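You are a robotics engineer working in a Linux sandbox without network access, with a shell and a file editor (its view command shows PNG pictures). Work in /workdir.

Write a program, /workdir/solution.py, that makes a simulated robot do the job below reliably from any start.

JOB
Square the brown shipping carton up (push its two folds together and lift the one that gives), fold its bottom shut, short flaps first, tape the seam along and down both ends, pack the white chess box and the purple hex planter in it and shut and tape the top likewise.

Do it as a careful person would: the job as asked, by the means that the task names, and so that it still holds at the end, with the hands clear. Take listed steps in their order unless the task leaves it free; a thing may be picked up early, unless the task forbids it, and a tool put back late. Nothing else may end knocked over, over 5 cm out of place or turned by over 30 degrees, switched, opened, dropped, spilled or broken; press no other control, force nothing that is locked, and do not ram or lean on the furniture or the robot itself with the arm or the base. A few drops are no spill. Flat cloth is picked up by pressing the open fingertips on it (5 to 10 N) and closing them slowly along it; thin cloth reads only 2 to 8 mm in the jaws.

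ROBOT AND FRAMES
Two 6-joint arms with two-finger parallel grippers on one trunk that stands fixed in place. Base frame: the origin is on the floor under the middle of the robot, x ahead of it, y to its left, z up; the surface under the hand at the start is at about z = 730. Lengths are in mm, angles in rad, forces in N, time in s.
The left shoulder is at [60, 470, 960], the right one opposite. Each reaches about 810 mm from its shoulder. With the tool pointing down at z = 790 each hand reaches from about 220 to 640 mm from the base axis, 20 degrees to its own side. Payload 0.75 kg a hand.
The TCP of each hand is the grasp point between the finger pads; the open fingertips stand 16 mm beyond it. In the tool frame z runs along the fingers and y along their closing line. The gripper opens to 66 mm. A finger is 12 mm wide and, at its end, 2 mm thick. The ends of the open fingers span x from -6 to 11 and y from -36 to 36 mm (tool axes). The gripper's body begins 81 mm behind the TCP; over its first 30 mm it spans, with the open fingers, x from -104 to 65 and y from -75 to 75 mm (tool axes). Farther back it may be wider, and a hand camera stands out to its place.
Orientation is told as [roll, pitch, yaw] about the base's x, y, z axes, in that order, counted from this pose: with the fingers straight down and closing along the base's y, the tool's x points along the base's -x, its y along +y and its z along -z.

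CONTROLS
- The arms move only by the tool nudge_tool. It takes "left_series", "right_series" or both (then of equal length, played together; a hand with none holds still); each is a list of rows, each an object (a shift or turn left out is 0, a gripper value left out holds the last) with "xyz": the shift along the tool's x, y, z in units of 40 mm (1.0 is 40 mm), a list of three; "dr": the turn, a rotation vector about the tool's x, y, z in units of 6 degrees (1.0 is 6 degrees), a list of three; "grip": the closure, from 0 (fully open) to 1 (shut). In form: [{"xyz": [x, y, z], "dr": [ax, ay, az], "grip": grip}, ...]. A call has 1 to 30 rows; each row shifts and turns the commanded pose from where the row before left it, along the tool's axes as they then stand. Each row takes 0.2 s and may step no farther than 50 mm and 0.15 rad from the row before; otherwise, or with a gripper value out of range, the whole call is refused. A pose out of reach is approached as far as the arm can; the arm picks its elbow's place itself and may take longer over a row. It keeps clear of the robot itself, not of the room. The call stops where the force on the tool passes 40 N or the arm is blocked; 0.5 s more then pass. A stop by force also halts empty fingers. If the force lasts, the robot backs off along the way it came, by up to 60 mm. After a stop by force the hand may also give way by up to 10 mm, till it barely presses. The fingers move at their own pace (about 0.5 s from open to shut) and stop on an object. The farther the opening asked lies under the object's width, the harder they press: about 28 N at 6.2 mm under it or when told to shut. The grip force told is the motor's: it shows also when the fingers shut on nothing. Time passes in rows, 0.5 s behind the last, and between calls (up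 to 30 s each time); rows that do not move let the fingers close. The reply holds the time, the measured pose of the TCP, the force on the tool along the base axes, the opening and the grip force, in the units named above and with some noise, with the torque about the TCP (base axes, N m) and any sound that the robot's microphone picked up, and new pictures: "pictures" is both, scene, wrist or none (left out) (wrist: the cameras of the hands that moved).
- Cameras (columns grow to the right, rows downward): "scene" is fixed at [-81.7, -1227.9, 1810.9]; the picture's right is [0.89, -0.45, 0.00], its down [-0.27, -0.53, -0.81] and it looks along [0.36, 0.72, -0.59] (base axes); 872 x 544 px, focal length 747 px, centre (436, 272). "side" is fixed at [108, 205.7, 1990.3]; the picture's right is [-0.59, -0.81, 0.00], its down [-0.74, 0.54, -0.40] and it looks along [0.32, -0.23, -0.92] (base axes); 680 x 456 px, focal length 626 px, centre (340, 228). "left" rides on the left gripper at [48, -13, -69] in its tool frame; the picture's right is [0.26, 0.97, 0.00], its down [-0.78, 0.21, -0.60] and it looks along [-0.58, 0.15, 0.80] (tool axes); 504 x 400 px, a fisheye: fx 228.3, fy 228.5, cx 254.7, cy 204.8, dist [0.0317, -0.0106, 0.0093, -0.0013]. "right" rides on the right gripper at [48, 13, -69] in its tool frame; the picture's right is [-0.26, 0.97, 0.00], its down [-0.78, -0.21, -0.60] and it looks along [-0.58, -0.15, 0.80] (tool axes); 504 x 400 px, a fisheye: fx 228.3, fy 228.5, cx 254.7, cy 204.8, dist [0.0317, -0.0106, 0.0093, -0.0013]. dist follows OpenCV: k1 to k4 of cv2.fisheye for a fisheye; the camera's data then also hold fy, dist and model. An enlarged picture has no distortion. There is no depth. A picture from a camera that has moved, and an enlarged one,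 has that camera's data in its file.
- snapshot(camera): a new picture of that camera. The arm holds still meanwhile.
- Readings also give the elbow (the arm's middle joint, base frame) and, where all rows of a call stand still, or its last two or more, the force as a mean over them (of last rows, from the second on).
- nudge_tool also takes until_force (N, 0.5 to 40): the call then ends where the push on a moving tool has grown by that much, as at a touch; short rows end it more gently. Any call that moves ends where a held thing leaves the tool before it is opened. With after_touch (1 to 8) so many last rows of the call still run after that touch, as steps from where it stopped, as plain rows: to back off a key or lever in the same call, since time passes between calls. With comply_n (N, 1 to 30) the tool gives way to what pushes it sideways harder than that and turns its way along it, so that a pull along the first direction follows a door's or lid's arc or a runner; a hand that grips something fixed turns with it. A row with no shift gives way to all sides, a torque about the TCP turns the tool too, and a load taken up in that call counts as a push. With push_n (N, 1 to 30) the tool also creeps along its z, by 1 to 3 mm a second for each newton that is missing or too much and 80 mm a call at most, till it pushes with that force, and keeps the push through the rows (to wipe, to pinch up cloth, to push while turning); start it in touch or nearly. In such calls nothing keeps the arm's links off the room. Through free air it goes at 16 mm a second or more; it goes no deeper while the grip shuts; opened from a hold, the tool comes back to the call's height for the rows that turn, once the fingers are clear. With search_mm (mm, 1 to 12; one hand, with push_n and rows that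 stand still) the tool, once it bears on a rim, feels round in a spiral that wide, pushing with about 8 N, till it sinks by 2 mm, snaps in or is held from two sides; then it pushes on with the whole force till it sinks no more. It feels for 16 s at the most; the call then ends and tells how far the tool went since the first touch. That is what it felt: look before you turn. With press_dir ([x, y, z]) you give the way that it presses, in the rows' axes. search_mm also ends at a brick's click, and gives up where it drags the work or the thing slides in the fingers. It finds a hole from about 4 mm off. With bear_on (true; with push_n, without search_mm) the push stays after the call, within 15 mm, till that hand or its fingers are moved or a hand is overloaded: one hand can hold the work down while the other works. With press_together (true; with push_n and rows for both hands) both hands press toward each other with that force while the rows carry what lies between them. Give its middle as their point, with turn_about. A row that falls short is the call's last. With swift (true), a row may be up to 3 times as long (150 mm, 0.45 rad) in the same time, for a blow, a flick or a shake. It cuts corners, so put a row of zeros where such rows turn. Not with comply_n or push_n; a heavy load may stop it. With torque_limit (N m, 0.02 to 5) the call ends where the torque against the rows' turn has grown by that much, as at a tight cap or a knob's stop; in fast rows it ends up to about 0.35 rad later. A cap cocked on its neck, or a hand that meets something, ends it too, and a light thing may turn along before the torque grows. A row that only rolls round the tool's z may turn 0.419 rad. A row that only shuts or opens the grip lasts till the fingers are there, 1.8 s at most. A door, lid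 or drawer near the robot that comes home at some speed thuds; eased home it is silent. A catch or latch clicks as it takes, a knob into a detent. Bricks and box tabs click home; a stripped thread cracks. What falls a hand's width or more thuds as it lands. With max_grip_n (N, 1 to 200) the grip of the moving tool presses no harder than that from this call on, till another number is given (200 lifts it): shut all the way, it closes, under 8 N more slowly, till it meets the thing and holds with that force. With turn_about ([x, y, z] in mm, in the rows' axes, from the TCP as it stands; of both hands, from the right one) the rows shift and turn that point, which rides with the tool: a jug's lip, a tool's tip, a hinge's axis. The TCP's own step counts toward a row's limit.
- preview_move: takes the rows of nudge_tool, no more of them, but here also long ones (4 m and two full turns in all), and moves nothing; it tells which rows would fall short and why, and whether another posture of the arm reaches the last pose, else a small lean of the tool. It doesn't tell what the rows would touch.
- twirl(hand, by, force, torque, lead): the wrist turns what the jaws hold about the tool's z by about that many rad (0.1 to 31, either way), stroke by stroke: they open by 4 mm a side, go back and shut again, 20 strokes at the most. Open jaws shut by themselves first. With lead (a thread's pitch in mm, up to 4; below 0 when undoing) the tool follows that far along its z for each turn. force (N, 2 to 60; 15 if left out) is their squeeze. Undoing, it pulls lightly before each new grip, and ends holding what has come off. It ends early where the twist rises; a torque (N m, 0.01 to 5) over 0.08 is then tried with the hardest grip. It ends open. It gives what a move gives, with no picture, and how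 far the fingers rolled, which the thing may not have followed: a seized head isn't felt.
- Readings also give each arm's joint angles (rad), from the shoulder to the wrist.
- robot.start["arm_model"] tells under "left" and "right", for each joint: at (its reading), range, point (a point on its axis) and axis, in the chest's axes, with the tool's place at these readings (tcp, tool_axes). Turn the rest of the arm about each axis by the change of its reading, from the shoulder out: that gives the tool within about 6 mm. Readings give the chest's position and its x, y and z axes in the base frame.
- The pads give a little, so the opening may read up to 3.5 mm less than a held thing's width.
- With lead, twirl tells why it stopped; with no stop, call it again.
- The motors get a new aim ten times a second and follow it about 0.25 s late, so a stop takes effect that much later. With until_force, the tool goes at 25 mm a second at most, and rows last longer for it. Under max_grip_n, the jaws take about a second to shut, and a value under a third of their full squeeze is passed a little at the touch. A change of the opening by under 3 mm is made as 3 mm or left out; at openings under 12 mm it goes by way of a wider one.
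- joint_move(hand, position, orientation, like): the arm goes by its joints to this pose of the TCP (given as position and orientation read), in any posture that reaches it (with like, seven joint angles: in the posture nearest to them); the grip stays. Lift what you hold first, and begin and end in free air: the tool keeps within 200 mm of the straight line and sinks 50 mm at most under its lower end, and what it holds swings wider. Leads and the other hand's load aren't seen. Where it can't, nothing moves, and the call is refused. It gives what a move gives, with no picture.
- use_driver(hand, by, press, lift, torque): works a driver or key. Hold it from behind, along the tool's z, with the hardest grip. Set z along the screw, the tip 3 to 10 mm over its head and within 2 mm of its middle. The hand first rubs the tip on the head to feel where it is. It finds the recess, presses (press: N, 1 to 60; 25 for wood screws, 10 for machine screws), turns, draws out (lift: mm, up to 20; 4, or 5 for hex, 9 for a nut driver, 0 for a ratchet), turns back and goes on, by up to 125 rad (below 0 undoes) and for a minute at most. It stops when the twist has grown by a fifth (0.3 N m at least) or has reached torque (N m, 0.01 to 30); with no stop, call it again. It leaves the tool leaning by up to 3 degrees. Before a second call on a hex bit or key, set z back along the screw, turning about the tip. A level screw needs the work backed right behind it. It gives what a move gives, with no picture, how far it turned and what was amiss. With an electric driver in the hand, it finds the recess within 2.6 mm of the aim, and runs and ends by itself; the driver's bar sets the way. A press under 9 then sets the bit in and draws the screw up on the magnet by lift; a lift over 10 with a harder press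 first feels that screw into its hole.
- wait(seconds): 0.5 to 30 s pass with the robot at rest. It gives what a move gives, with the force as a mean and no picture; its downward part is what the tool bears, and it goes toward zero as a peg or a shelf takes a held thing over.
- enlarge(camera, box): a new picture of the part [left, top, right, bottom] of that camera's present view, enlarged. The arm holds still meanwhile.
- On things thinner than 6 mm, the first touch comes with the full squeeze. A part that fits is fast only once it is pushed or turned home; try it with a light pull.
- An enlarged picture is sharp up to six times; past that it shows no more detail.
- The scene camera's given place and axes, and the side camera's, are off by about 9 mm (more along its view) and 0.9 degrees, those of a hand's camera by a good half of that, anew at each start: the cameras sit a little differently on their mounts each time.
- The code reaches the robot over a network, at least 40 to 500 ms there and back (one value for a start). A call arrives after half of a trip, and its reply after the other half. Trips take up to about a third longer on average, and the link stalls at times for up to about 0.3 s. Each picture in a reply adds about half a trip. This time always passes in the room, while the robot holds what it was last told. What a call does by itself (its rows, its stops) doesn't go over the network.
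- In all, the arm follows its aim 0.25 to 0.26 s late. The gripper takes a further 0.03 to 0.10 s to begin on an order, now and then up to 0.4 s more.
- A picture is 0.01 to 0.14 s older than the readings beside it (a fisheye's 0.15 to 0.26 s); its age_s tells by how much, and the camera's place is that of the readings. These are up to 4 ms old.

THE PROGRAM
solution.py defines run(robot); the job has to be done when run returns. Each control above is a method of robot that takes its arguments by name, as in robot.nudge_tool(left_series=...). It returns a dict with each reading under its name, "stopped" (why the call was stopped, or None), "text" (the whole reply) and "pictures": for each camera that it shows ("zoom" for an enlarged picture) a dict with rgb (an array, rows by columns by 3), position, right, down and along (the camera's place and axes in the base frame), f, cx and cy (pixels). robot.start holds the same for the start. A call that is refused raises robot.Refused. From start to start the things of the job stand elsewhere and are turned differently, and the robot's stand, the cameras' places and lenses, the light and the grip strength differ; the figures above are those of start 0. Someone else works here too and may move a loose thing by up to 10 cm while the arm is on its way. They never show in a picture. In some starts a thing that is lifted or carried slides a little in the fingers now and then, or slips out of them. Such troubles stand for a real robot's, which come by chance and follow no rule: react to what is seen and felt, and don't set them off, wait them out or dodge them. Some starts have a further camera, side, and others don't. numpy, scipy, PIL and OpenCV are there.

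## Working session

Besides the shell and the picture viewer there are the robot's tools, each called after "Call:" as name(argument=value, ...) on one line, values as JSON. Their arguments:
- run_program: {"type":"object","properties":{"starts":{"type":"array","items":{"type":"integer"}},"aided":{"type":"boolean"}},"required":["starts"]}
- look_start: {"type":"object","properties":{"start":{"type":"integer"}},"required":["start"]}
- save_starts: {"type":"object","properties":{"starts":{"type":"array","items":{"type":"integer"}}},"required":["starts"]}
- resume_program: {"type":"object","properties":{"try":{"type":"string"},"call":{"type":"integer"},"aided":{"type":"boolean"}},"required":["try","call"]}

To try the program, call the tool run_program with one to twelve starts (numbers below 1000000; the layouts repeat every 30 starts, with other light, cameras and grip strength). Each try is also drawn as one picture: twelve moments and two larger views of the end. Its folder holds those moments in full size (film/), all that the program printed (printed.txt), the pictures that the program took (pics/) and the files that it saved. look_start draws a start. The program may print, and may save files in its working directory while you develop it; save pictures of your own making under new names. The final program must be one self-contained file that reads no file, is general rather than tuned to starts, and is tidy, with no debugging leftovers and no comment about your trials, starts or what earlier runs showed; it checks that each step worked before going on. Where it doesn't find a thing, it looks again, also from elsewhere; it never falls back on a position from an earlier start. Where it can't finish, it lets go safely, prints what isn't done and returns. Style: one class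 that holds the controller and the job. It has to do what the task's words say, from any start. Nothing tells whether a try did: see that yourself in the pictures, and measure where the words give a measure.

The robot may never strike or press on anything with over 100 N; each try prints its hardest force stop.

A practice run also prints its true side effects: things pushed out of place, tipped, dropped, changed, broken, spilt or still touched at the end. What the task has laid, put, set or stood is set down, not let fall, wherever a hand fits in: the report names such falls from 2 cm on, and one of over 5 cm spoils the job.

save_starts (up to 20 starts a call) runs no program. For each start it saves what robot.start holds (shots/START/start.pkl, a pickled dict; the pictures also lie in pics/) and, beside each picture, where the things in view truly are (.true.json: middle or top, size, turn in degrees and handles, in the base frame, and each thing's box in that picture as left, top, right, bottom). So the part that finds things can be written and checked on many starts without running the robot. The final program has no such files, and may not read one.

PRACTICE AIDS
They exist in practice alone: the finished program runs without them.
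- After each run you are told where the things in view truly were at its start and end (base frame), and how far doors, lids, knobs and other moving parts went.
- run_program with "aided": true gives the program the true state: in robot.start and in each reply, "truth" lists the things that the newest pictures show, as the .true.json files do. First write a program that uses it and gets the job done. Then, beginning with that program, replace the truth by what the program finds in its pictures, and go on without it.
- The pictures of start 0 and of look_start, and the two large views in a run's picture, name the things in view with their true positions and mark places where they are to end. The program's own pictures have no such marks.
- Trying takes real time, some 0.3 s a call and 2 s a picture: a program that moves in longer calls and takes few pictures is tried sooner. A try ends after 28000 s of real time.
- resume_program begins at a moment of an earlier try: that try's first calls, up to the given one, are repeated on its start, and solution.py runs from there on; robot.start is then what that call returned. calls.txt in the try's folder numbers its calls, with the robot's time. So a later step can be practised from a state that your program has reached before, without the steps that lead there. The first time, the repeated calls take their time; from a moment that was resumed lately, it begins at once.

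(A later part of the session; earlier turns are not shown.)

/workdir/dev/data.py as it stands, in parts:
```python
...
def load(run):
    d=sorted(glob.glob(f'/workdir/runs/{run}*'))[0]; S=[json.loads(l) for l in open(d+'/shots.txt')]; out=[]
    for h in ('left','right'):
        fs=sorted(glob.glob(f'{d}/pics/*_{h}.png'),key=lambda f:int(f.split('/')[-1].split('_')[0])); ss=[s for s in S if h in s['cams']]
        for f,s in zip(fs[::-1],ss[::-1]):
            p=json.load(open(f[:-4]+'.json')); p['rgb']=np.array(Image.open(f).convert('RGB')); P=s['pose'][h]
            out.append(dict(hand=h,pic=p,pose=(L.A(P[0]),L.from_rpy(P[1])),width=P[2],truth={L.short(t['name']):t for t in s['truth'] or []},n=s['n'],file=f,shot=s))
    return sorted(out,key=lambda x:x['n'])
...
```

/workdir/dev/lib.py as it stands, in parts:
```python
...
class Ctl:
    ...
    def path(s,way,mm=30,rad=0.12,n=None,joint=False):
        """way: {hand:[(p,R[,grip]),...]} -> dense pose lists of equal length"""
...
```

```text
truly, at the start (base frame, mm): brown shipping carton middle [487.0, -134.0, 732.0], turned -81.0 degrees; white chess box middle [555.0, 123.0, 749.0], turned -62.0 degrees; brown shipping carton inside top [443.0, -141.0, 803.0], turned -81.0 degrees; purple hex planter middle [530.0, 314.0, 751.0], turned 99.0 degrees; brown shipping carton left bottom flap middle [400.0, -112.0, 738.0], turned to 0.0 degrees (shut 90.0, open 0.0); brown shipping carton front bottom flap middle [402.0, -148.0, 732.0], turned to 0.0 degrees (shut 90.0, open 0.0); brown shipping carton left wall middle [482.0, -100.0, 738.0], turned to 2.0 degrees (shut 90.0, open 0.0); brown shipping carton back bottom flap middle [423.0, -286.0, 741.0], turned to 0.0 degrees (shut 90.0, open 0.0); brown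 shipping carton right bottom flap middle [433.0, -320.0, 734.0], turned to -0.0 degrees (shut 90.0, open 0.0); brown shipping carton back wall middle [509.0, -272.0, 741.0], turned to 178.0 degrees (shut 90.0, open 0.0); brown shipping carton left top flap middle [563.0, -87.0, 738.0], turned to 0.0 degrees (shut 90.0, open 0.0); brown shipping carton front top flap middle [572.0, -121.0, 732.0], turned to 0.0 degrees (shut 90.0, open 0.0); brown shipping carton right wall middle [514.0, -307.0, 734.0], turned to 2.0 degrees (shut 90.0, open 0.0); brown shipping carton back top flap middle [594.0, -259.0, 741.0], turned to 0.0 degrees (shut 90.0, open 0.0); brown shipping carton right top flap middle [595.0, -294.0, 734.0], turned to -0.0 degrees (shut 90.0, open 0.0)
truly, at the end (base frame, mm): brown shipping carton middle [385.0, -109.0, 782.0], turned -45.0 degrees; white chess box middle [336.0, -154.0, 753.0], turned 45.0 degrees; purple hex planter middle [364.0, -130.0, 793.0], turned -106.0 degrees; brown shipping carton right top flap middle [386.0, -213.0, 828.0], turned to 91.5 degrees (shut 90.0, open 0.0); brown shipping carton back top flap middle [313.0, -190.0, 833.0], turned to 89.9 degrees (shut 90.0, open 0.0); brown shipping carton right wall middle [412.0, -237.0, 782.0], turned to 87.2 degrees (shut 90.0, open 0.0); brown shipping carton back wall middle [288.0, -215.0, 782.0], turned to 92.8 degrees (shut 90.0, open 0.0); brown shipping carton front top flap middle [359.0, -134.0, 833.0], turned to 90.4 degrees (shut 90.0, open 0.0); brown shipping carton left top flap middle [287.0, -111.0, 828.0], turned to 92.1 degrees (shut 90.0, open 0.0); brown shipping carton back bottom flap middle [313.0, -190.0, 732.0], turned to 90.0 degrees (shut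 90.0, open 0.0)
truly, parts that move: brown shipping carton left bottom flap turns from 90 (shut) to 0 (open) degrees: 0 at the start, 0 to 172 on the way, 89.7 at the end; brown shipping carton front bottom flap turns from 90 (shut) to 0 (open) degrees: 0 at the start, 0 to 90.3 on the way, 90 at the end; brown shipping carton left wall turns from 90 (shut) to 0 (open) degrees: 2 at the start, 2 to 135 on the way, 87.2 at the end; brown shipping carton back bottom flap turns from 90 (shut) to 0 (open) degrees: 0 at the start, -1.4 to 90.6 on the way, 90 at the end; brown shipping carton right bottom flap turns from 90 (shut) to 0 (open) degrees: -0 at the start, -0 to 172 on the way, 89.7 at the end; brown shipping carton back wall turns from 90 (shut) to 0 (open) degrees: 178 at the start, 45 to 178 on the way, 92.8 at the end; brown shipping carton left top flap turns from 90 (shut) to 0 (open) degrees: 0 at the start, 0 to 172 on the way, 92.1 at the end; brown shipping carton front top flap turns from 90 (shut) to 0 (open) degrees: 0 at the start, -5 to 90.4 on the way, 90.4 at the end
The carton is packed, shut and taped.

start 79: the program ran to its end; ended at 1311 s after 845 calls; force stops 0; side effects: none; picture: runs/107_start79/film.png
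truly, at the start (base frame, mm): brown shipping carton middle [385.0, -188.0, 732.0], turned 0.0 degrees; white chess box middle [486.0, 56.0, 749.0], turned 53.0 degrees; brown shipping carton inside top [385.0, -232.0, 803.0], turned 0.0 degrees; purple hex planter middle [463.0, 232.0, 751.0], turned -137.0 degrees; brown shipping carton left bottom flap middle [350.0, -270.0, 738.0], turned to 0.0 degrees (shut 90.0, open 0.0); brown shipping carton front bottom flap middle [385.0, -274.0, 732.0], turned to 0.0 degrees (shut 90.0, open 0.0); brown shipping carton left wall middle [350.0, -188.0, 738.0], turned to 2.0 degrees (shut 90.0, open 0.0); brown shipping carton back bottom flap middle [525.0, -274.0, 741.0], turned to 0.0 degrees (shut 90.0, open 0.0); brown shipping carton left top flap middle [349.0, -106.0, 738.0], turned to 0.0 degrees (shut 90.0, open 0.0); brown shipping carton back wall middle [525.0, -188.0, 741.0], turned to 178.0 degrees (shut 90.0, open 0.0); brown shipping carton front top flap middle [385.0, -102.0, 732.0], turned to 0.0 degrees (shut 90.0, open 0.0); brown shipping carton right bottom flap middle [560.0, -270.0, 734.0], turned to -0.0 degrees (shut 90.0, open 0.0); brown shipping carton back top flap middle [524.0, -101.0, 741.0], turned to 0.0 degrees (shut 90.0, open 0.0); blue tape gun middle [610.0, -497.0, 759.0], turned 0.0 degrees
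truly, at the end (base frame, mm): brown shipping carton middle [397.0, -117.0, 782.0], turned -42.0 degrees; white chess box middle [356.0, -164.0, 752.0], turned -132.0 degrees; brown shipping carton inside top [349.0, -170.0, 738.0], turned -42.0 degrees; purple hex planter middle [376.0, -141.0, 793.0], turned 17.0 degrees; brown shipping carton right top flap middle [404.0, -221.0, 829.0], turned to 90.3 degrees (shut 90.0, open 0.0); brown shipping carton back top flap middle [330.0, -202.0, 833.0], turned to 89.9 degrees (shut 90.0, open 0.0); brown shipping carton back wall middle [307.0, -228.0, 782.0], turned to 92.7 degrees (shut 90.0, open 0.0); brown shipping carton right wall middle [432.0, -244.0, 782.0], turned to 87.3 degrees (shut 90.0, open 0.0); brown shipping carton front top flap middle [373.0, -143.0, 833.0], turned to 90.4 degrees (shut 90.0, open 0.0); brown shipping carton left top flap middle [300.0, -124.0, 829.0], turned to 91.0 degrees (shut 90.0, open 0.0); brown shipping carton back bottom flap middle [330.0, -202.0, 732.0], turned to 90.0 degrees (shut 90.0, open 0.0); blue tape gun middle [610.0, -499.0, 759.0], turned 1.0 degrees
truly, parts that move: brown shipping carton left bottom flap turns from 90 (shut) to 0 (open) degrees: 0 at the start, 0 to 172 on the way, 89.7 at the end; brown shipping carton front bottom flap turns from 90 (shut) to 0 (open) degrees: 0 at the start, -0.9 to 90.3 on the way, 90 at the end; brown shipping carton left wall turns from 90 (shut) to 0 (open) degrees: 2 at the start, 2 to 135 on the way, 87.3 at the end; brown shipping carton back bottom flap turns from 90 (shut) to 0 (open) degrees: 0 at the start, -1.8 to 90.6 on the way, 90 at the end; brown shipping carton left top flap turns from 90 (shut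) to 0 (open) degrees: 0 at the start, 0 to 172 on the way, 91 at the end; brown shipping carton back wall turns from 90 (shut) to 0 (open) degrees: 178 at the start, 45 to 178 on the way, 92.7 at the end; brown shipping carton front top flap turns from 90 (shut) to 0 (open) degrees: 0 at the start, -3.1 to 90.4 on the way, 90.4 at the end; brown shipping carton right bottom flap turns from 90 (shut) to 0 (open) degrees: -0 at the start, -0.1 to 172 on the way, 89.7 at the end
The carton is packed, shut and taped.

start 80: the program ran to its end; ended at 1208 s after 704 calls; force stops 0; side effects: none; picture: runs/107_start80/film.png
truly, at the start (base frame, mm): brown shipping carton middle [411.0, -107.0, 732.0], turned -83.0 degrees; white chess box middle [499.0, 151.0, 749.0], turned -10.0 degrees; brown shipping carton inside top [366.0, -112.0, 803.0], turned -83.0 degrees; purple hex planter middle [266.0, 120.0, 751.0], turned 178.0 degrees; brown shipping carton back wall middle [428.0, -246.0, 741.0], turned to 178.0 degrees (shut 90.0, open 0.0); brown shipping carton right wall middle [432.0, -281.0, 734.0], turned to 2.0 degrees (shut 90.0, open 0.0); brown shipping carton back top flap middle [513.0, -235.0, 741.0], turned to 0.0 degrees (shut 90.0, open 0.0); brown shipping carton right top flap middle [514.0, -271.0, 734.0], turned to -0.0 degrees (shut 90.0, open 0.0); brown shipping carton back bottom flap middle [342.0, -256.0, 741.0], turned to 0.0 degrees (shut 90.0, open 0.0); brown shipping carton right bottom flap middle [350.0, -291.0, 734.0], turned to -0.0 degrees (shut 90.0, open 0.0); brown shipping carton front top flap middle [496.0, -96.0, 732.0], turned to 0.0 degrees (shut 90.0, open 0.0); brown shipping carton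 front bottom flap middle [325.0, -118.0, 732.0], turned to 0.0 degrees (shut 90.0, open 0.0); brown shipping carton left wall middle [406.0, -72.0, 738.0], turned to 2.0 degrees (shut 90.0, open 0.0); brown shipping carton left top flap middle [488.0, -62.0, 738.0], turned to 0.0 degrees (shut 90.0, open 0.0); brown shipping carton left bottom flap middle [324.0, -82.0, 738.0], turned to 0.0 degrees (shut 90.0, open 0.0); blue tape gun middle [675.0, -471.0, 759.0], turned -9.0 degrees
truly, at the end (base frame, mm): brown shipping carton middle [398.0, -95.0, 782.0], turned -42.0 degrees; white chess box middle [357.0, -142.0, 753.0], turned 48.0 degrees; brown shipping carton inside top [351.0, -149.0, 738.0], turned -42.0 degrees; purple hex planter middle [379.0, -122.0, 793.0], turned -42.0 degrees; brown shipping carton right top flap middle [405.0, -199.0, 828.0], turned to 92.1 degrees (shut 90.0, open 0.0); brown shipping carton back top flap middle [331.0, -180.0, 833.0], turned to 90.0 degrees (shut 90.0, open 0.0); brown shipping carton back wall middle [308.0, -207.0, 782.0], turned to 92.6 degrees (shut 90.0, open 0.0); brown shipping carton right wall middle [433.0, -222.0, 782.0], turned to 87.4 degrees (shut 90.0, open 0.0); brown shipping carton front top flap middle [374.0, -122.0, 833.0], turned to 90.4 degrees (shut 90.0, open 0.0); brown shipping carton back bottom flap middle [331.0, -180.0, 732.0], turned to 90.0 degrees (shut 90.0, open 0.0); brown shipping carton left top flap middle [300.0, -102.0, 827.0], turned to 93.2 degrees (shut 90.0, open 0.0)
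truly, parts that move: brown shipping carton back wall turns from 90 (shut) to 0 (open) degrees: 178 at the start, 45 to 178 on the way, 92.6 at the end; brown shipping carton right wall turns from 90 (shut) to 0 (open) degrees: 2 at the start, 2 to 135 on the way, 87.4 at the end; brown shipping carton back top flap turns from 90 (shut) to 0 (open) degrees: 0 at the start, -2.6 to 90.3 on the way, 90 at the end; brown shipping carton right top flap turns from 90 (shut) to 0 (open) degrees: -0 at the start, -0.3 to 172 on the way, 92.1 at the end; brown shipping carton back bottom flap turns from 90 (shut) to 0 (open) degrees: 0 at the start, -2.3 to 90.6 on the way, 90 at the end; brown shipping carton right bottom flap turns from 90 (shut) to 0 (open) degrees: -0 at the start, -0 to 172 on the way, 89.7 at the end; brown shipping carton front top flap turns from 90 (shut) to 0 (open) degrees: 0 at the start, -3.5 to 90.5 on the way, 90.4 at the end; brown shipping carton front bottom flap turns from 90 (shut) to 0 (open) degrees: 0 at the start, -0.2 to 90.4 on the way, 90 at the end
The carton is packed, shut and taped.

start 81: the program ran to its end; ended at 1460 s after 985 calls; force stops 0; side effects: none; picture: runs/107_start81/film.png
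truly, at the start (base frame, mm): white chess box middle [386.0, 187.0, 749.0], turned 149.0 degrees; brown shipping carton inside top [488.0, -190.0, 803.0], turned -101.0 degrees; purple hex planter middle [482.0, -18.0, 751.0], turned -35.0 degrees; brown shipping carton back bottom flap middle [420.0, -319.0, 741.0], turned to 0.0 degrees (shut 90.0, open 0.0); brown shipping carton front bottom flap middle [447.0, -182.0, 732.0], turned to 0.0 degrees (shut 90.0, open 0.0); brown shipping carton left bottom flap middle [458.0, -149.0, 738.0], turned to 0.0 degrees (shut 90.0, open 0.0); brown shipping carton back wall middle [504.0, -336.0, 741.0], turned to 178.0 degrees (shut 90.0, open 0.0); brown shipping carton left wall middle [539.0, -165.0, 738.0], turned to 2.0 degrees (shut 90.0, open 0.0); brown shipping carton back top flap middle [589.0, -354.0, 741.0], turned to 0.0 degrees (shut 90.0, open 0.0); brown shipping carton front top flap middle [617.0, -216.0, 732.0], turned to 0.0 degrees (shut 90.0, open 0.0); brown shipping carton left top flap middle [620.0, -181.0, 738.0], turned to 0.0 degrees (shut 90.0, open 0.0)
truly, at the end (base frame, mm): brown shipping carton middle [387.0, -92.0, 782.0], turned -42.0 degrees; white chess box middle [341.0, -143.0, 752.0], turned -130.0 degrees; brown shipping carton inside top [339.0, -146.0, 738.0], turned -42.0 degrees; purple hex planter middle [368.0, -116.0, 793.0], turned 81.0 degrees; brown shipping carton right top flap middle [394.0, -196.0, 828.0], turned to 91.1 degrees (shut 90.0, open 0.0); brown shipping carton back top flap middle [320.0, -177.0, 833.0], turned to 89.9 degrees (shut 90.0, open 0.0); brown shipping carton right wall middle [421.0, -219.0, 782.0], turned to 87.3 degrees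 (shut 90.0, open 0.0); brown shipping carton back wall middle [296.0, -203.0, 782.0], turned to 92.7 degrees (shut 90.0, open 0.0); brown shipping carton front top flap middle [363.0, -119.0, 833.0], turned to 90.4 degrees (shut 90.0, open 0.0); blue tape gun middle [598.0, -600.0, 759.0], turned -23.0 degrees; brown shipping carton back bottom flap middle [320.0, -177.0, 732.0], turned to 90.0 degrees (shut 90.0, open 0.0); brown shipping carton left top flap middle [289.0, -99.0, 827.0], turned to 92.8 degrees (shut 90.0, open 0.0)
truly, parts that move: brown shipping carton back bottom flap turns from 90 (shut) to 0 (open) degrees: 0 at the start, -1.9 to 90.5 on the way, 90 at the end; brown shipping carton front bottom flap turns from 90 (shut) to 0 (open) degrees: 0 at the start, -0.2 to 90.2 on the way, 90 at the end; brown shipping carton left bottom flap turns from 90 (shut) to 0 (open) degrees: 0 at the start, -0.3 to 160.3 on the way, 89.7 at the end; brown shipping carton back wall turns from 90 (shut) to 0 (open) degrees: 178 at the start, 45 to 178 on the way, 92.7 at the end; brown shipping carton left wall turns from 90 (shut) to 0 (open) degrees: 2 at the start, 2 to 135 on the way, 87.3 at the end; brown shipping carton back top flap turns from 90 (shut) to 0 (open) degrees: 0 at the start, -2.3 to 90.4 on the way, 89.9 at the end; brown shipping carton front top flap turns from 90 (shut) to 0 (open) degrees: 0 at the start, -3.4 to 90.5 on the way, 90.4 at the end; brown shipping carton left top flap turns from 90 (shut) to 0 (open) degrees: 0 at the start, 0 to 172 on the way, 92.8 at the end
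The carton is packed, shut and taped.

start 82: the program ran to its end; ended at 1211 s after 725 calls; force stops 0; side effects: none; picture: runs/107_start82/film.png
truly, at the start (base frame, mm): white chess box middle [472.0, 127.0, 749.0], turned 31.0 degrees; brown shipping carton inside top [433.0, -32.0, 803.0], turned -173.0 degrees; purple hex planter middle [326.0, 181.0, 751.0], turned -60.0 degrees; brown shipping carton back wall middle [300.0, -94.0, 741.0], turned to 178.0 degrees (shut 90.0, open 0.0); brown shipping carton back top flap middle [311.0, -179.0, 741.0], turned to 0.0 degrees (shut 90.0, open 0.0); brown shipping carton back bottom flap middle [289.0, -8.0, 741.0], turned to 0.0 degrees (shut 90.0, open 0.0); brown shipping carton right top flap middle [276.0, -180.0, 734.0], turned to -0.0 degrees (shut 90.0, open 0.0); brown shipping carton front top flap middle [450.0, -162.0, 732.0], turned to 0.0 degrees (shut 90.0, open 0.0); brown shipping carton left wall middle [474.0, -71.0, 738.0], turned to 2.0 degrees (shut 90.0, open 0.0); brown shipping carton left top flap middle [484.0, -153.0, 738.0], turned to 0.0 degrees (shut 90.0, open 0.0); brown shipping carton front bottom flap middle [428.0, 10.0, 732.0], turned to 0.0 degrees (shut 90.0, open 0.0); brown shipping carton left bottom flap middle [463.0, 10.0, 738.0], turned to 0.0 degrees (shut 90.0, open 0.0)
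truly, at the end (base frame, mm): brown shipping carton middle [391.0, -83.0, 782.0], turned -44.0 degrees; white chess box middle [351.0, -131.0, 753.0], turned -133.0 degrees; purple hex planter middle [368.0, -113.0, 793.0], turned 76.0 degrees; brown shipping carton right top flap middle [394.0, -187.0, 827.0], turned to 93.5 degrees (shut 90.0, open 0.0); brown shipping carton back top flap middle [321.0, -164.0, 833.0], turned to 90.1 degrees (shut 90.0, open 0.0); brown shipping carton right wall middle [420.0, -211.0, 782.0], turned to 87.3 degrees (shut 90.0, open 0.0); brown shipping carton back wall middle [296.0, -190.0, 782.0], turned to 92.7 degrees (shut 90.0, open 0.0); brown shipping carton front top flap middle [366.0, -108.0, 833.0], turned to 90.5 degrees (shut 90.0, open 0.0); brown shipping carton back bottom flap middle [321.0, -164.0, 732.0], turned to 90.0 degrees (shut 90.0, open 0.0); brown shipping carton left top flap middle [293.0, -86.0, 826.0], turned to 94.5 degrees (shut 90.0, open 0.0)
truly, parts that move: brown shipping carton back wall turns from 90 (shut) to 0 (open) degrees: 178 at the start, 45 to 178 on the way, 92.7 at the end; brown shipping carton back top flap turns from 90 (shut) to 0 (open) degrees: 0 at the start, -2.5 to 90.2 on the way, 90.1 at the end; brown shipping carton back bottom flap turns from 90 (shut) to 0 (open) degrees: 0 at the start, -2.4 to 90.7 on the way, 90 at the end; brown shipping carton right top flap turns from 90 (shut) to 0 (open) degrees: -0 at the start, -0.1 to 172 on the way, 93.5 at the end; brown shipping carton front top flap turns from 90 (shut) to 0 (open) degrees: 0 at the start, -5 to 90.5 on the way, 90.5 at the end; brown shipping carton left wall turns from 90 (shut) to 0 (open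) degrees: 2 at the start, 2 to 135 on the way, 87.3 at the end; brown shipping carton left top flap turns from 90 (shut) to 0 (open) degrees: 0 at the start, 0 to 172 on the way, 94.5 at the end; brown shipping carton front bottom flap turns from 90 (shut) to 0 (open) degrees: 0 at the start, 0 to 90.4 on the way, 90 at the end
The carton is packed, shut and taped.

start 83: the program ran to its end; ended at 1146 s after 735 calls; force stops 0; side effects: none; picture: runs/107_start83/film.png
truly, at the start (base frame, mm): brown shipping carton middle [509.0, -275.0, 732.0], turned -91.0 degrees; white chess box middle [441.0, 4.0, 749.0], turned -73.0 degrees; brown shipping carton inside top [464.0, -274.0, 803.0], turned -91.0 degrees; purple hex planter middle [384.0, 174.0, 751.0], turned -52.0 degrees; brown shipping carton left bottom flap middle [427.0, -238.0, 738.0], turned to 0.0 degrees (shut 90.0, open 0.0); brown shipping carton front bottom flap middle [422.0, -274.0, 732.0], turned to 0.0 degrees (shut 90.0, open 0.0); brown shipping carton back bottom flap middle [421.0, -413.0, 741.0], turned to 0.0 degrees (shut 90.0, open 0.0); brown shipping carton left wall middle [509.0, -239.0, 738.0], turned to 2.0 degrees (shut 90.0, open 0.0); brown shipping carton right bottom flap middle [424.0, -449.0, 734.0], turned to -0.0 degrees (shut 90.0, open 0.0); brown shipping carton back wall middle [507.0, -414.0, 741.0], turned to 178.0 degrees (shut 90.0, open 0.0); brown shipping carton right wall middle [507.0, -450.0, 734.0], turned to 2.0 degrees (shut 90.0, open 0.0); brown shipping carton left top flap middle [592.0, -240.0, 738.0], turned to 0.0 degrees (shut 90.0, open 0.0); brown shipping carton front top flap middle [595.0, -276.0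, 732.0], turned to 0.0 degrees (shut 90.0, open 0.0); brown shipping carton back top flap middle [594.0, -415.0, 741.0], turned to 0.0 degrees (shut 90.0, open 0.0); brown shipping carton right top flap middle [589.0, -450.0, 734.0], turned to -0.0 degrees (shut 90.0, open 0.0)
truly, at the end (base frame, mm): brown shipping carton middle [385.0, -101.0, 782.0], turned -38.0 degrees; white chess box middle [352.0, -154.0, 752.0], turned 52.0 degrees; brown shipping carton inside top [341.0, -157.0, 738.0], turned -38.0 degrees; purple hex planter middle [371.0, -127.0, 793.0], turned 79.0 degrees; brown shipping carton right top flap middle [399.0, -204.0, 829.0], turned to 90.1 degrees (shut 90.0, open 0.0); brown shipping carton back top flap middle [324.0, -190.0, 833.0], turned to 90.0 degrees (shut 90.0, open 0.0); brown shipping carton back wall middle [302.0, -218.0, 782.0], turned to 92.8 degrees (shut 90.0, open 0.0); brown shipping carton right wall middle [428.0, -225.0, 782.0], turned to 87.2 degrees (shut 90.0, open 0.0); brown shipping carton front top flap middle [363.0, -129.0, 833.0], turned to 90.3 degrees (shut 90.0, open 0.0); brown shipping carton left top flap middle [288.0, -115.0, 829.0], turned to 90.0 degrees (shut 90.0, open 0.0); brown shipping carton back bottom flap middle [324.0, -190.0, 732.0], turned to 90.0 degrees (shut 90.0, open 0.0)
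truly, parts that move: brown shipping carton left bottom flap turns from 90 (shut) to 0 (open) degrees: 0 at the start, 0 to 172 on the way, 89.7 at the end; brown shipping carton front bottom flap turns from 90 (shut) to 0 (open) degrees: 0 at the start, -0.7 to 90.3 on the way, 90 at the end; brown shipping carton back bottom flap turns from 90 (shut) to 0 (open) degrees: 0 at the start, -1.4 to 90.6 on the way, 90 at the end; brown shipping carton left wall turns from 90 (shut) to 0 (open) degrees: 2 at the start, 2 to 135 on the way, 87.2 at the end; brown shipping carton right bottom flap turns from 90 (shut) to 0 (open) degrees: -0 at the start, -0 to 172 on the way, 89.7 at the end; brown shipping carton back wall turns from 90 (shut) to 0 (open) degrees: 178 at the start, 45 to 178 on the way, 92.8 at the end; brown shipping carton right wall turns from 90 (shut) to 0 (open) degrees: 2 at the start, 2 to 135 on the way, 87.2 at the end; brown shipping carton left top flap turns from 90 (shut) to 0 (open) degrees: 0 at the start, 0 to 172 on the way, 90 at the end
The carton is packed, shut and taped.
```

```bash
cd /workdir && cmp solution.py final_107.py && cmp solution.py runs/107_start72/solution.py && cat tools/tapes.py && python tools/tapes.py 107 72 73 74 75 76 77 && cp view/a.png view/t1.png && python tools/tapes.py 107 78 79 80 81 82 83 && cp view/a.png view/t2.png; head -c 600 runs/107_start74/calls.txt; for s in 72 73 74 75 76 77 78 79 80 81 82 83; do echo $s $(cat runs/107_start$s/printed.txt); done
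```

```text
#!/usr/bin/env python3
"""tapes.py RUN starts...: for each start, the low views of both ends of the bottom tape and of the top tape"""
import sys,glob,json,os,re,numpy as np,cv2
from PIL import Image,ImageDraw
run=sys.argv[1]; rows=[]
def flat(f,J,size=250):
    eye=np.array(J['position']); R=np.array([J[k] for k in('right','down','along')])
    im=np.array(Image.open(f).convert('RGB'))
    z=R.T@np.array([0,-.3,1]); z/=np.linalg.norm(z); x=np.cross(z,[0,0,1]); x/=np.linalg.norm(x); y=np.cross(z,x)
    u,v=np.meshgrid(*[np.linspace(-.48,.48,size)]*2); d=(z+u[...,None]*x+v[...,None]*y)@R.T
    r=np.hypot(d[...,0],d[...,1])+1e-9; a=np.arctan2(r,d[...,2]); a=a*(1+sum(k*a**(2*i+2) for i,k in enumerate(J['dist'])))
    return cv2.remap(im,np.float32(J['cx']+J['f']*a*d[...,0]/r),np.float32(J['cy']+J['fy']*a*d[...,1]/r),cv2.INTER_CUBIC)
for s in sys.argv[2:]:
    fs=sorted(glob.glob(f'/workdir/runs/{run}_start{s}/pics/*_[lr]*.png'),key=lambda f:int(os.path.basename(f).split('_')[0]))
    J=[json.load(open(f[:-3]+'json')) for f in fs]; seq=''.join(os.path.basename(f).split('_')[1][0] for f in fs)
    at=[m.start() for m in re.finditer('(?=llrr)',seq) if m.start()>40 and seq[m.start()-6:m.start()].count('r')>=4 and J[m.start()]['position'][2]>980 and J[m.start()+2]['position'][2]>980]
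    pass
    ims=[Image.fromarray(flat(fs[a+k],J[a+k])) for a in (seq.rindex('llrrr',0,seq.rindex('llllllll')),at[-1]) for k in (1,3)]
    for im,t in zip(ims,('bottom L','bottom R','top L','top R')): ImageDraw.Draw(im).text((2,2),f'{s} {t}',fill=(255,255,0))
    rows.append(np.hstack(ims))
if len(rows)%2: rows.append(0*rows[0])
Image.fromarray(np.vstack([np.hstack(rows[i:i+2]) for i in range(0,len(rows),2)])).save('/workdir/view/a.png')
1 0.8 s joint_move
2 1.6 s joint_move
3 3.4 s nudge_tool
4 8.4 s nudge_tool
5 9.5 s wait
6 9.5 s snapshot
7 11.8 s nudge_tool
8 12.9 s wait
9 13.0 s snapshot
10 16.4 s nudge_tool
11 17.5 s wait
12 17.6 s snapshot
13 21.6 s nudge_tool
14 22.7 s wait
15 22.8 s snapshot
16 28.4 s nudge_tool
17 29.5 s wait
18 29.6 s snapshot
19 31.4 s nudge_tool
20 32.5 s wait
21 32.5 s snapshot
22 34.0 s nudge_tool
23 35.1 s wait
24 35.2 s snapshot
25 38.2 s nudge_tool
26 41.6 s nudge_tool
27 42.7 s wait
28 42.7 s snapshot
29 47.4 s nudge_tool
30 48.5 s wait
31 48.6 s snapshot
32 55.3 s nudge_tool
33 56.4 s wait
72 The carton is packed, shut and taped.
73 The carton is packed, shut and taped.
74 The carton is packed, shut and taped.
75 The carton is packed, shut and taped.
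76 The carton is packed, shut and taped.
77 The carton is packed, shut and taped.
78 The carton is packed, shut and taped.
79 The carton is packed, shut and taped.
80 The carton is packed, shut and taped.
81 The carton is packed, shut and taped.
82 The carton is packed, shut and taped.
83 The carton is packed, shut and taped.
```

View /workdir/view/t1.png

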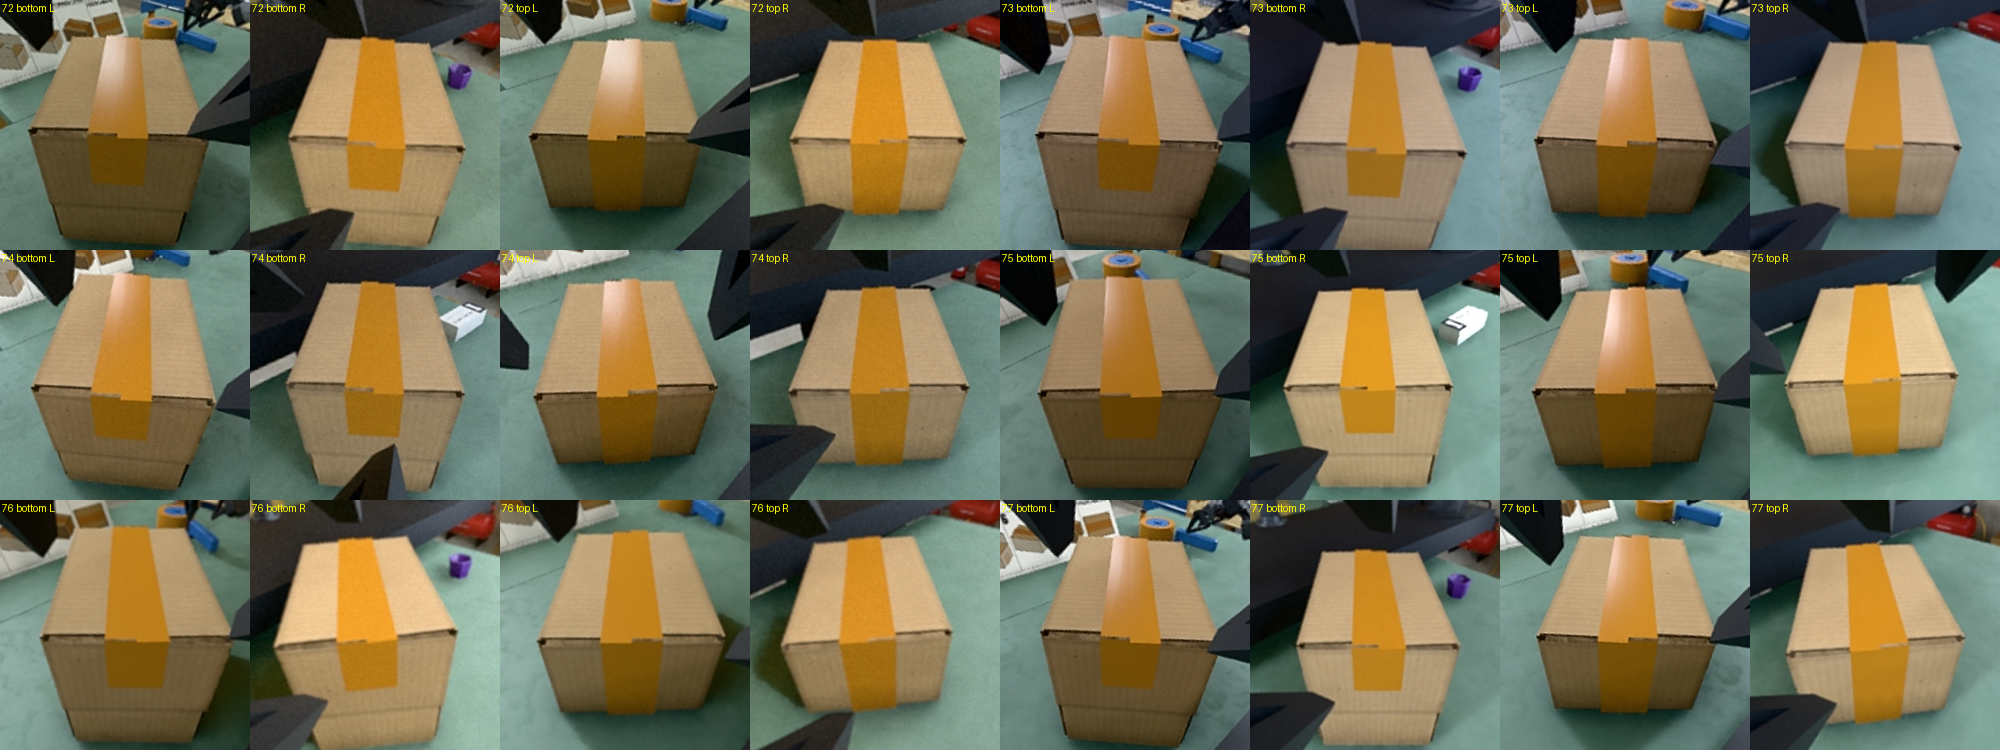

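View /workdir/view/t2.png

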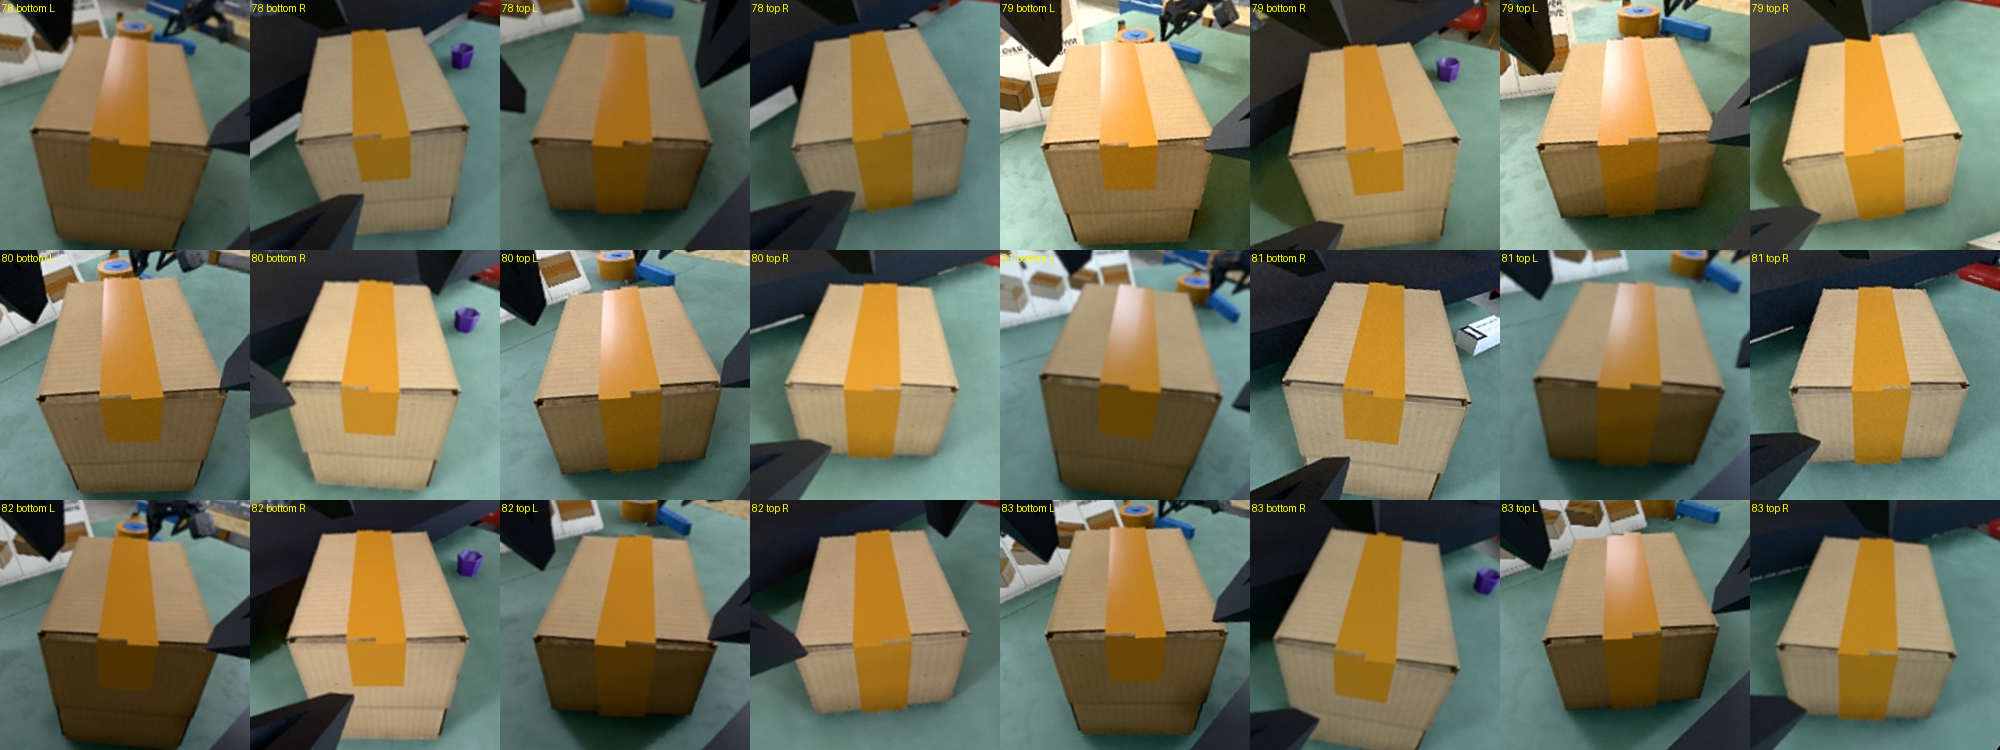

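```bash
cd /workdir && for s in 72 73 74 75 76 77 78 79 80 81 82 83; do echo "$s: $(awk '{$1="";$2="";$3="";print}' runs/107_start$s/calls.txt | sort | uniq -c | tr -s ' \n' ' ')"; done; python - <<'EOF'
import glob,os,re,json,itertools
for s in (73,74,79,81):
    fs=sorted(glob.glob(f'/workdir/runs/107_start{s}/pics/*.png'),key=lambda f:int(os.path.basename(f).split('_')[0]))
    seq=''.join({'left':'l','right':'r','scene':'S','side':'D','zoom':'z'}[os.path.basename(f)[:-4].split('_')[1]] for f in fs)
    i=0; out=[]
    for k,g in itertools.groupby(seq):
        n=len(list(g)); out.append(k+(str(n) if n>1 else '')); 
    print(s,len(seq),' '.join(out))
print(json.load(open(fs[50][:-3]+'json')).keys())
EOF
ls runs/107_start74/film
```

```text
72:  2 joint_move 419 nudge_tool 152 snapshot 153 wait 
73:  2 joint_move 413 nudge_tool 151 snapshot 152 wait 
74:  8 joint_move 496 nudge_tool 170 snapshot 174 wait 
75:  4 joint_move 416 nudge_tool 149 snapshot 151 wait 
76:  2 joint_move 406 nudge_tool 150 snapshot 151 wait 
77:  2 joint_move 405 nudge_tool 150 snapshot 151 wait 
78:  2 joint_move 418 nudge_tool 154 snapshot 155 wait 
79:  2 joint_move 496 nudge_tool 173 snapshot 174 wait 
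80:  2 joint_move 403 nudge_tool 149 snapshot 150 wait 
81:  2 joint_move 604 nudge_tool 189 snapshot 190 wait 
82:  2 joint_move 418 nudge_tool 152 snapshot 153 wait 
83:  2 joint_move 430 nudge_tool 151 snapshot 152 wait 
73 155 S l r D l7 r7 l5 r3 l r16 l2 r7 l r5 l r8 l r6 l r l r5 l2 r5 l10 r14 l2 r7 l r5 l r7 l r6 l r l r4 l2 r3
74 174 S l r D l7 r7 l4 r2 l r3 l r3 l r3 l r3 l r3 l r13 l2 r7 l r6 l r8 l r6 l r l r4 l2 r5 l12 r14 l2 r7 l r5 l r8 l r6 l r l r5 l2 r3
79 177 S l r D l7 r7 l4 r5 l r3 l r3 l r3 l r3 l r13 l2 r7 l r5 l r7 l r6 l r l r5 l2 r5 l10 r17 l2 r7 l r5 l r7 l r2 l r4 l r4 l r l r4 l2 r3
81 193 S l r D l7 r7 l4 r3 l r3 l r5 l r5 l r3 l r13 l2 r13 l r7 l r2 l r7 l r6 l r l r4 l2 r5 l10 r14 l2 r10 l r6 l r13 l r9 l r l r4 l2 r3
dict_keys(['position', 'right', 'down', 'along', 'f', 'cx', 'cy', 'fy', 'dist', 'model', 'age_s'])
00_0s.png
01_42s.png
02_99s.png
03_152s.png
04_213s.png
05_299s.png
06_462s.png
07_649s.png
08_805s.png
09_948s.png
10_1168s.png
11_1328s.png
```

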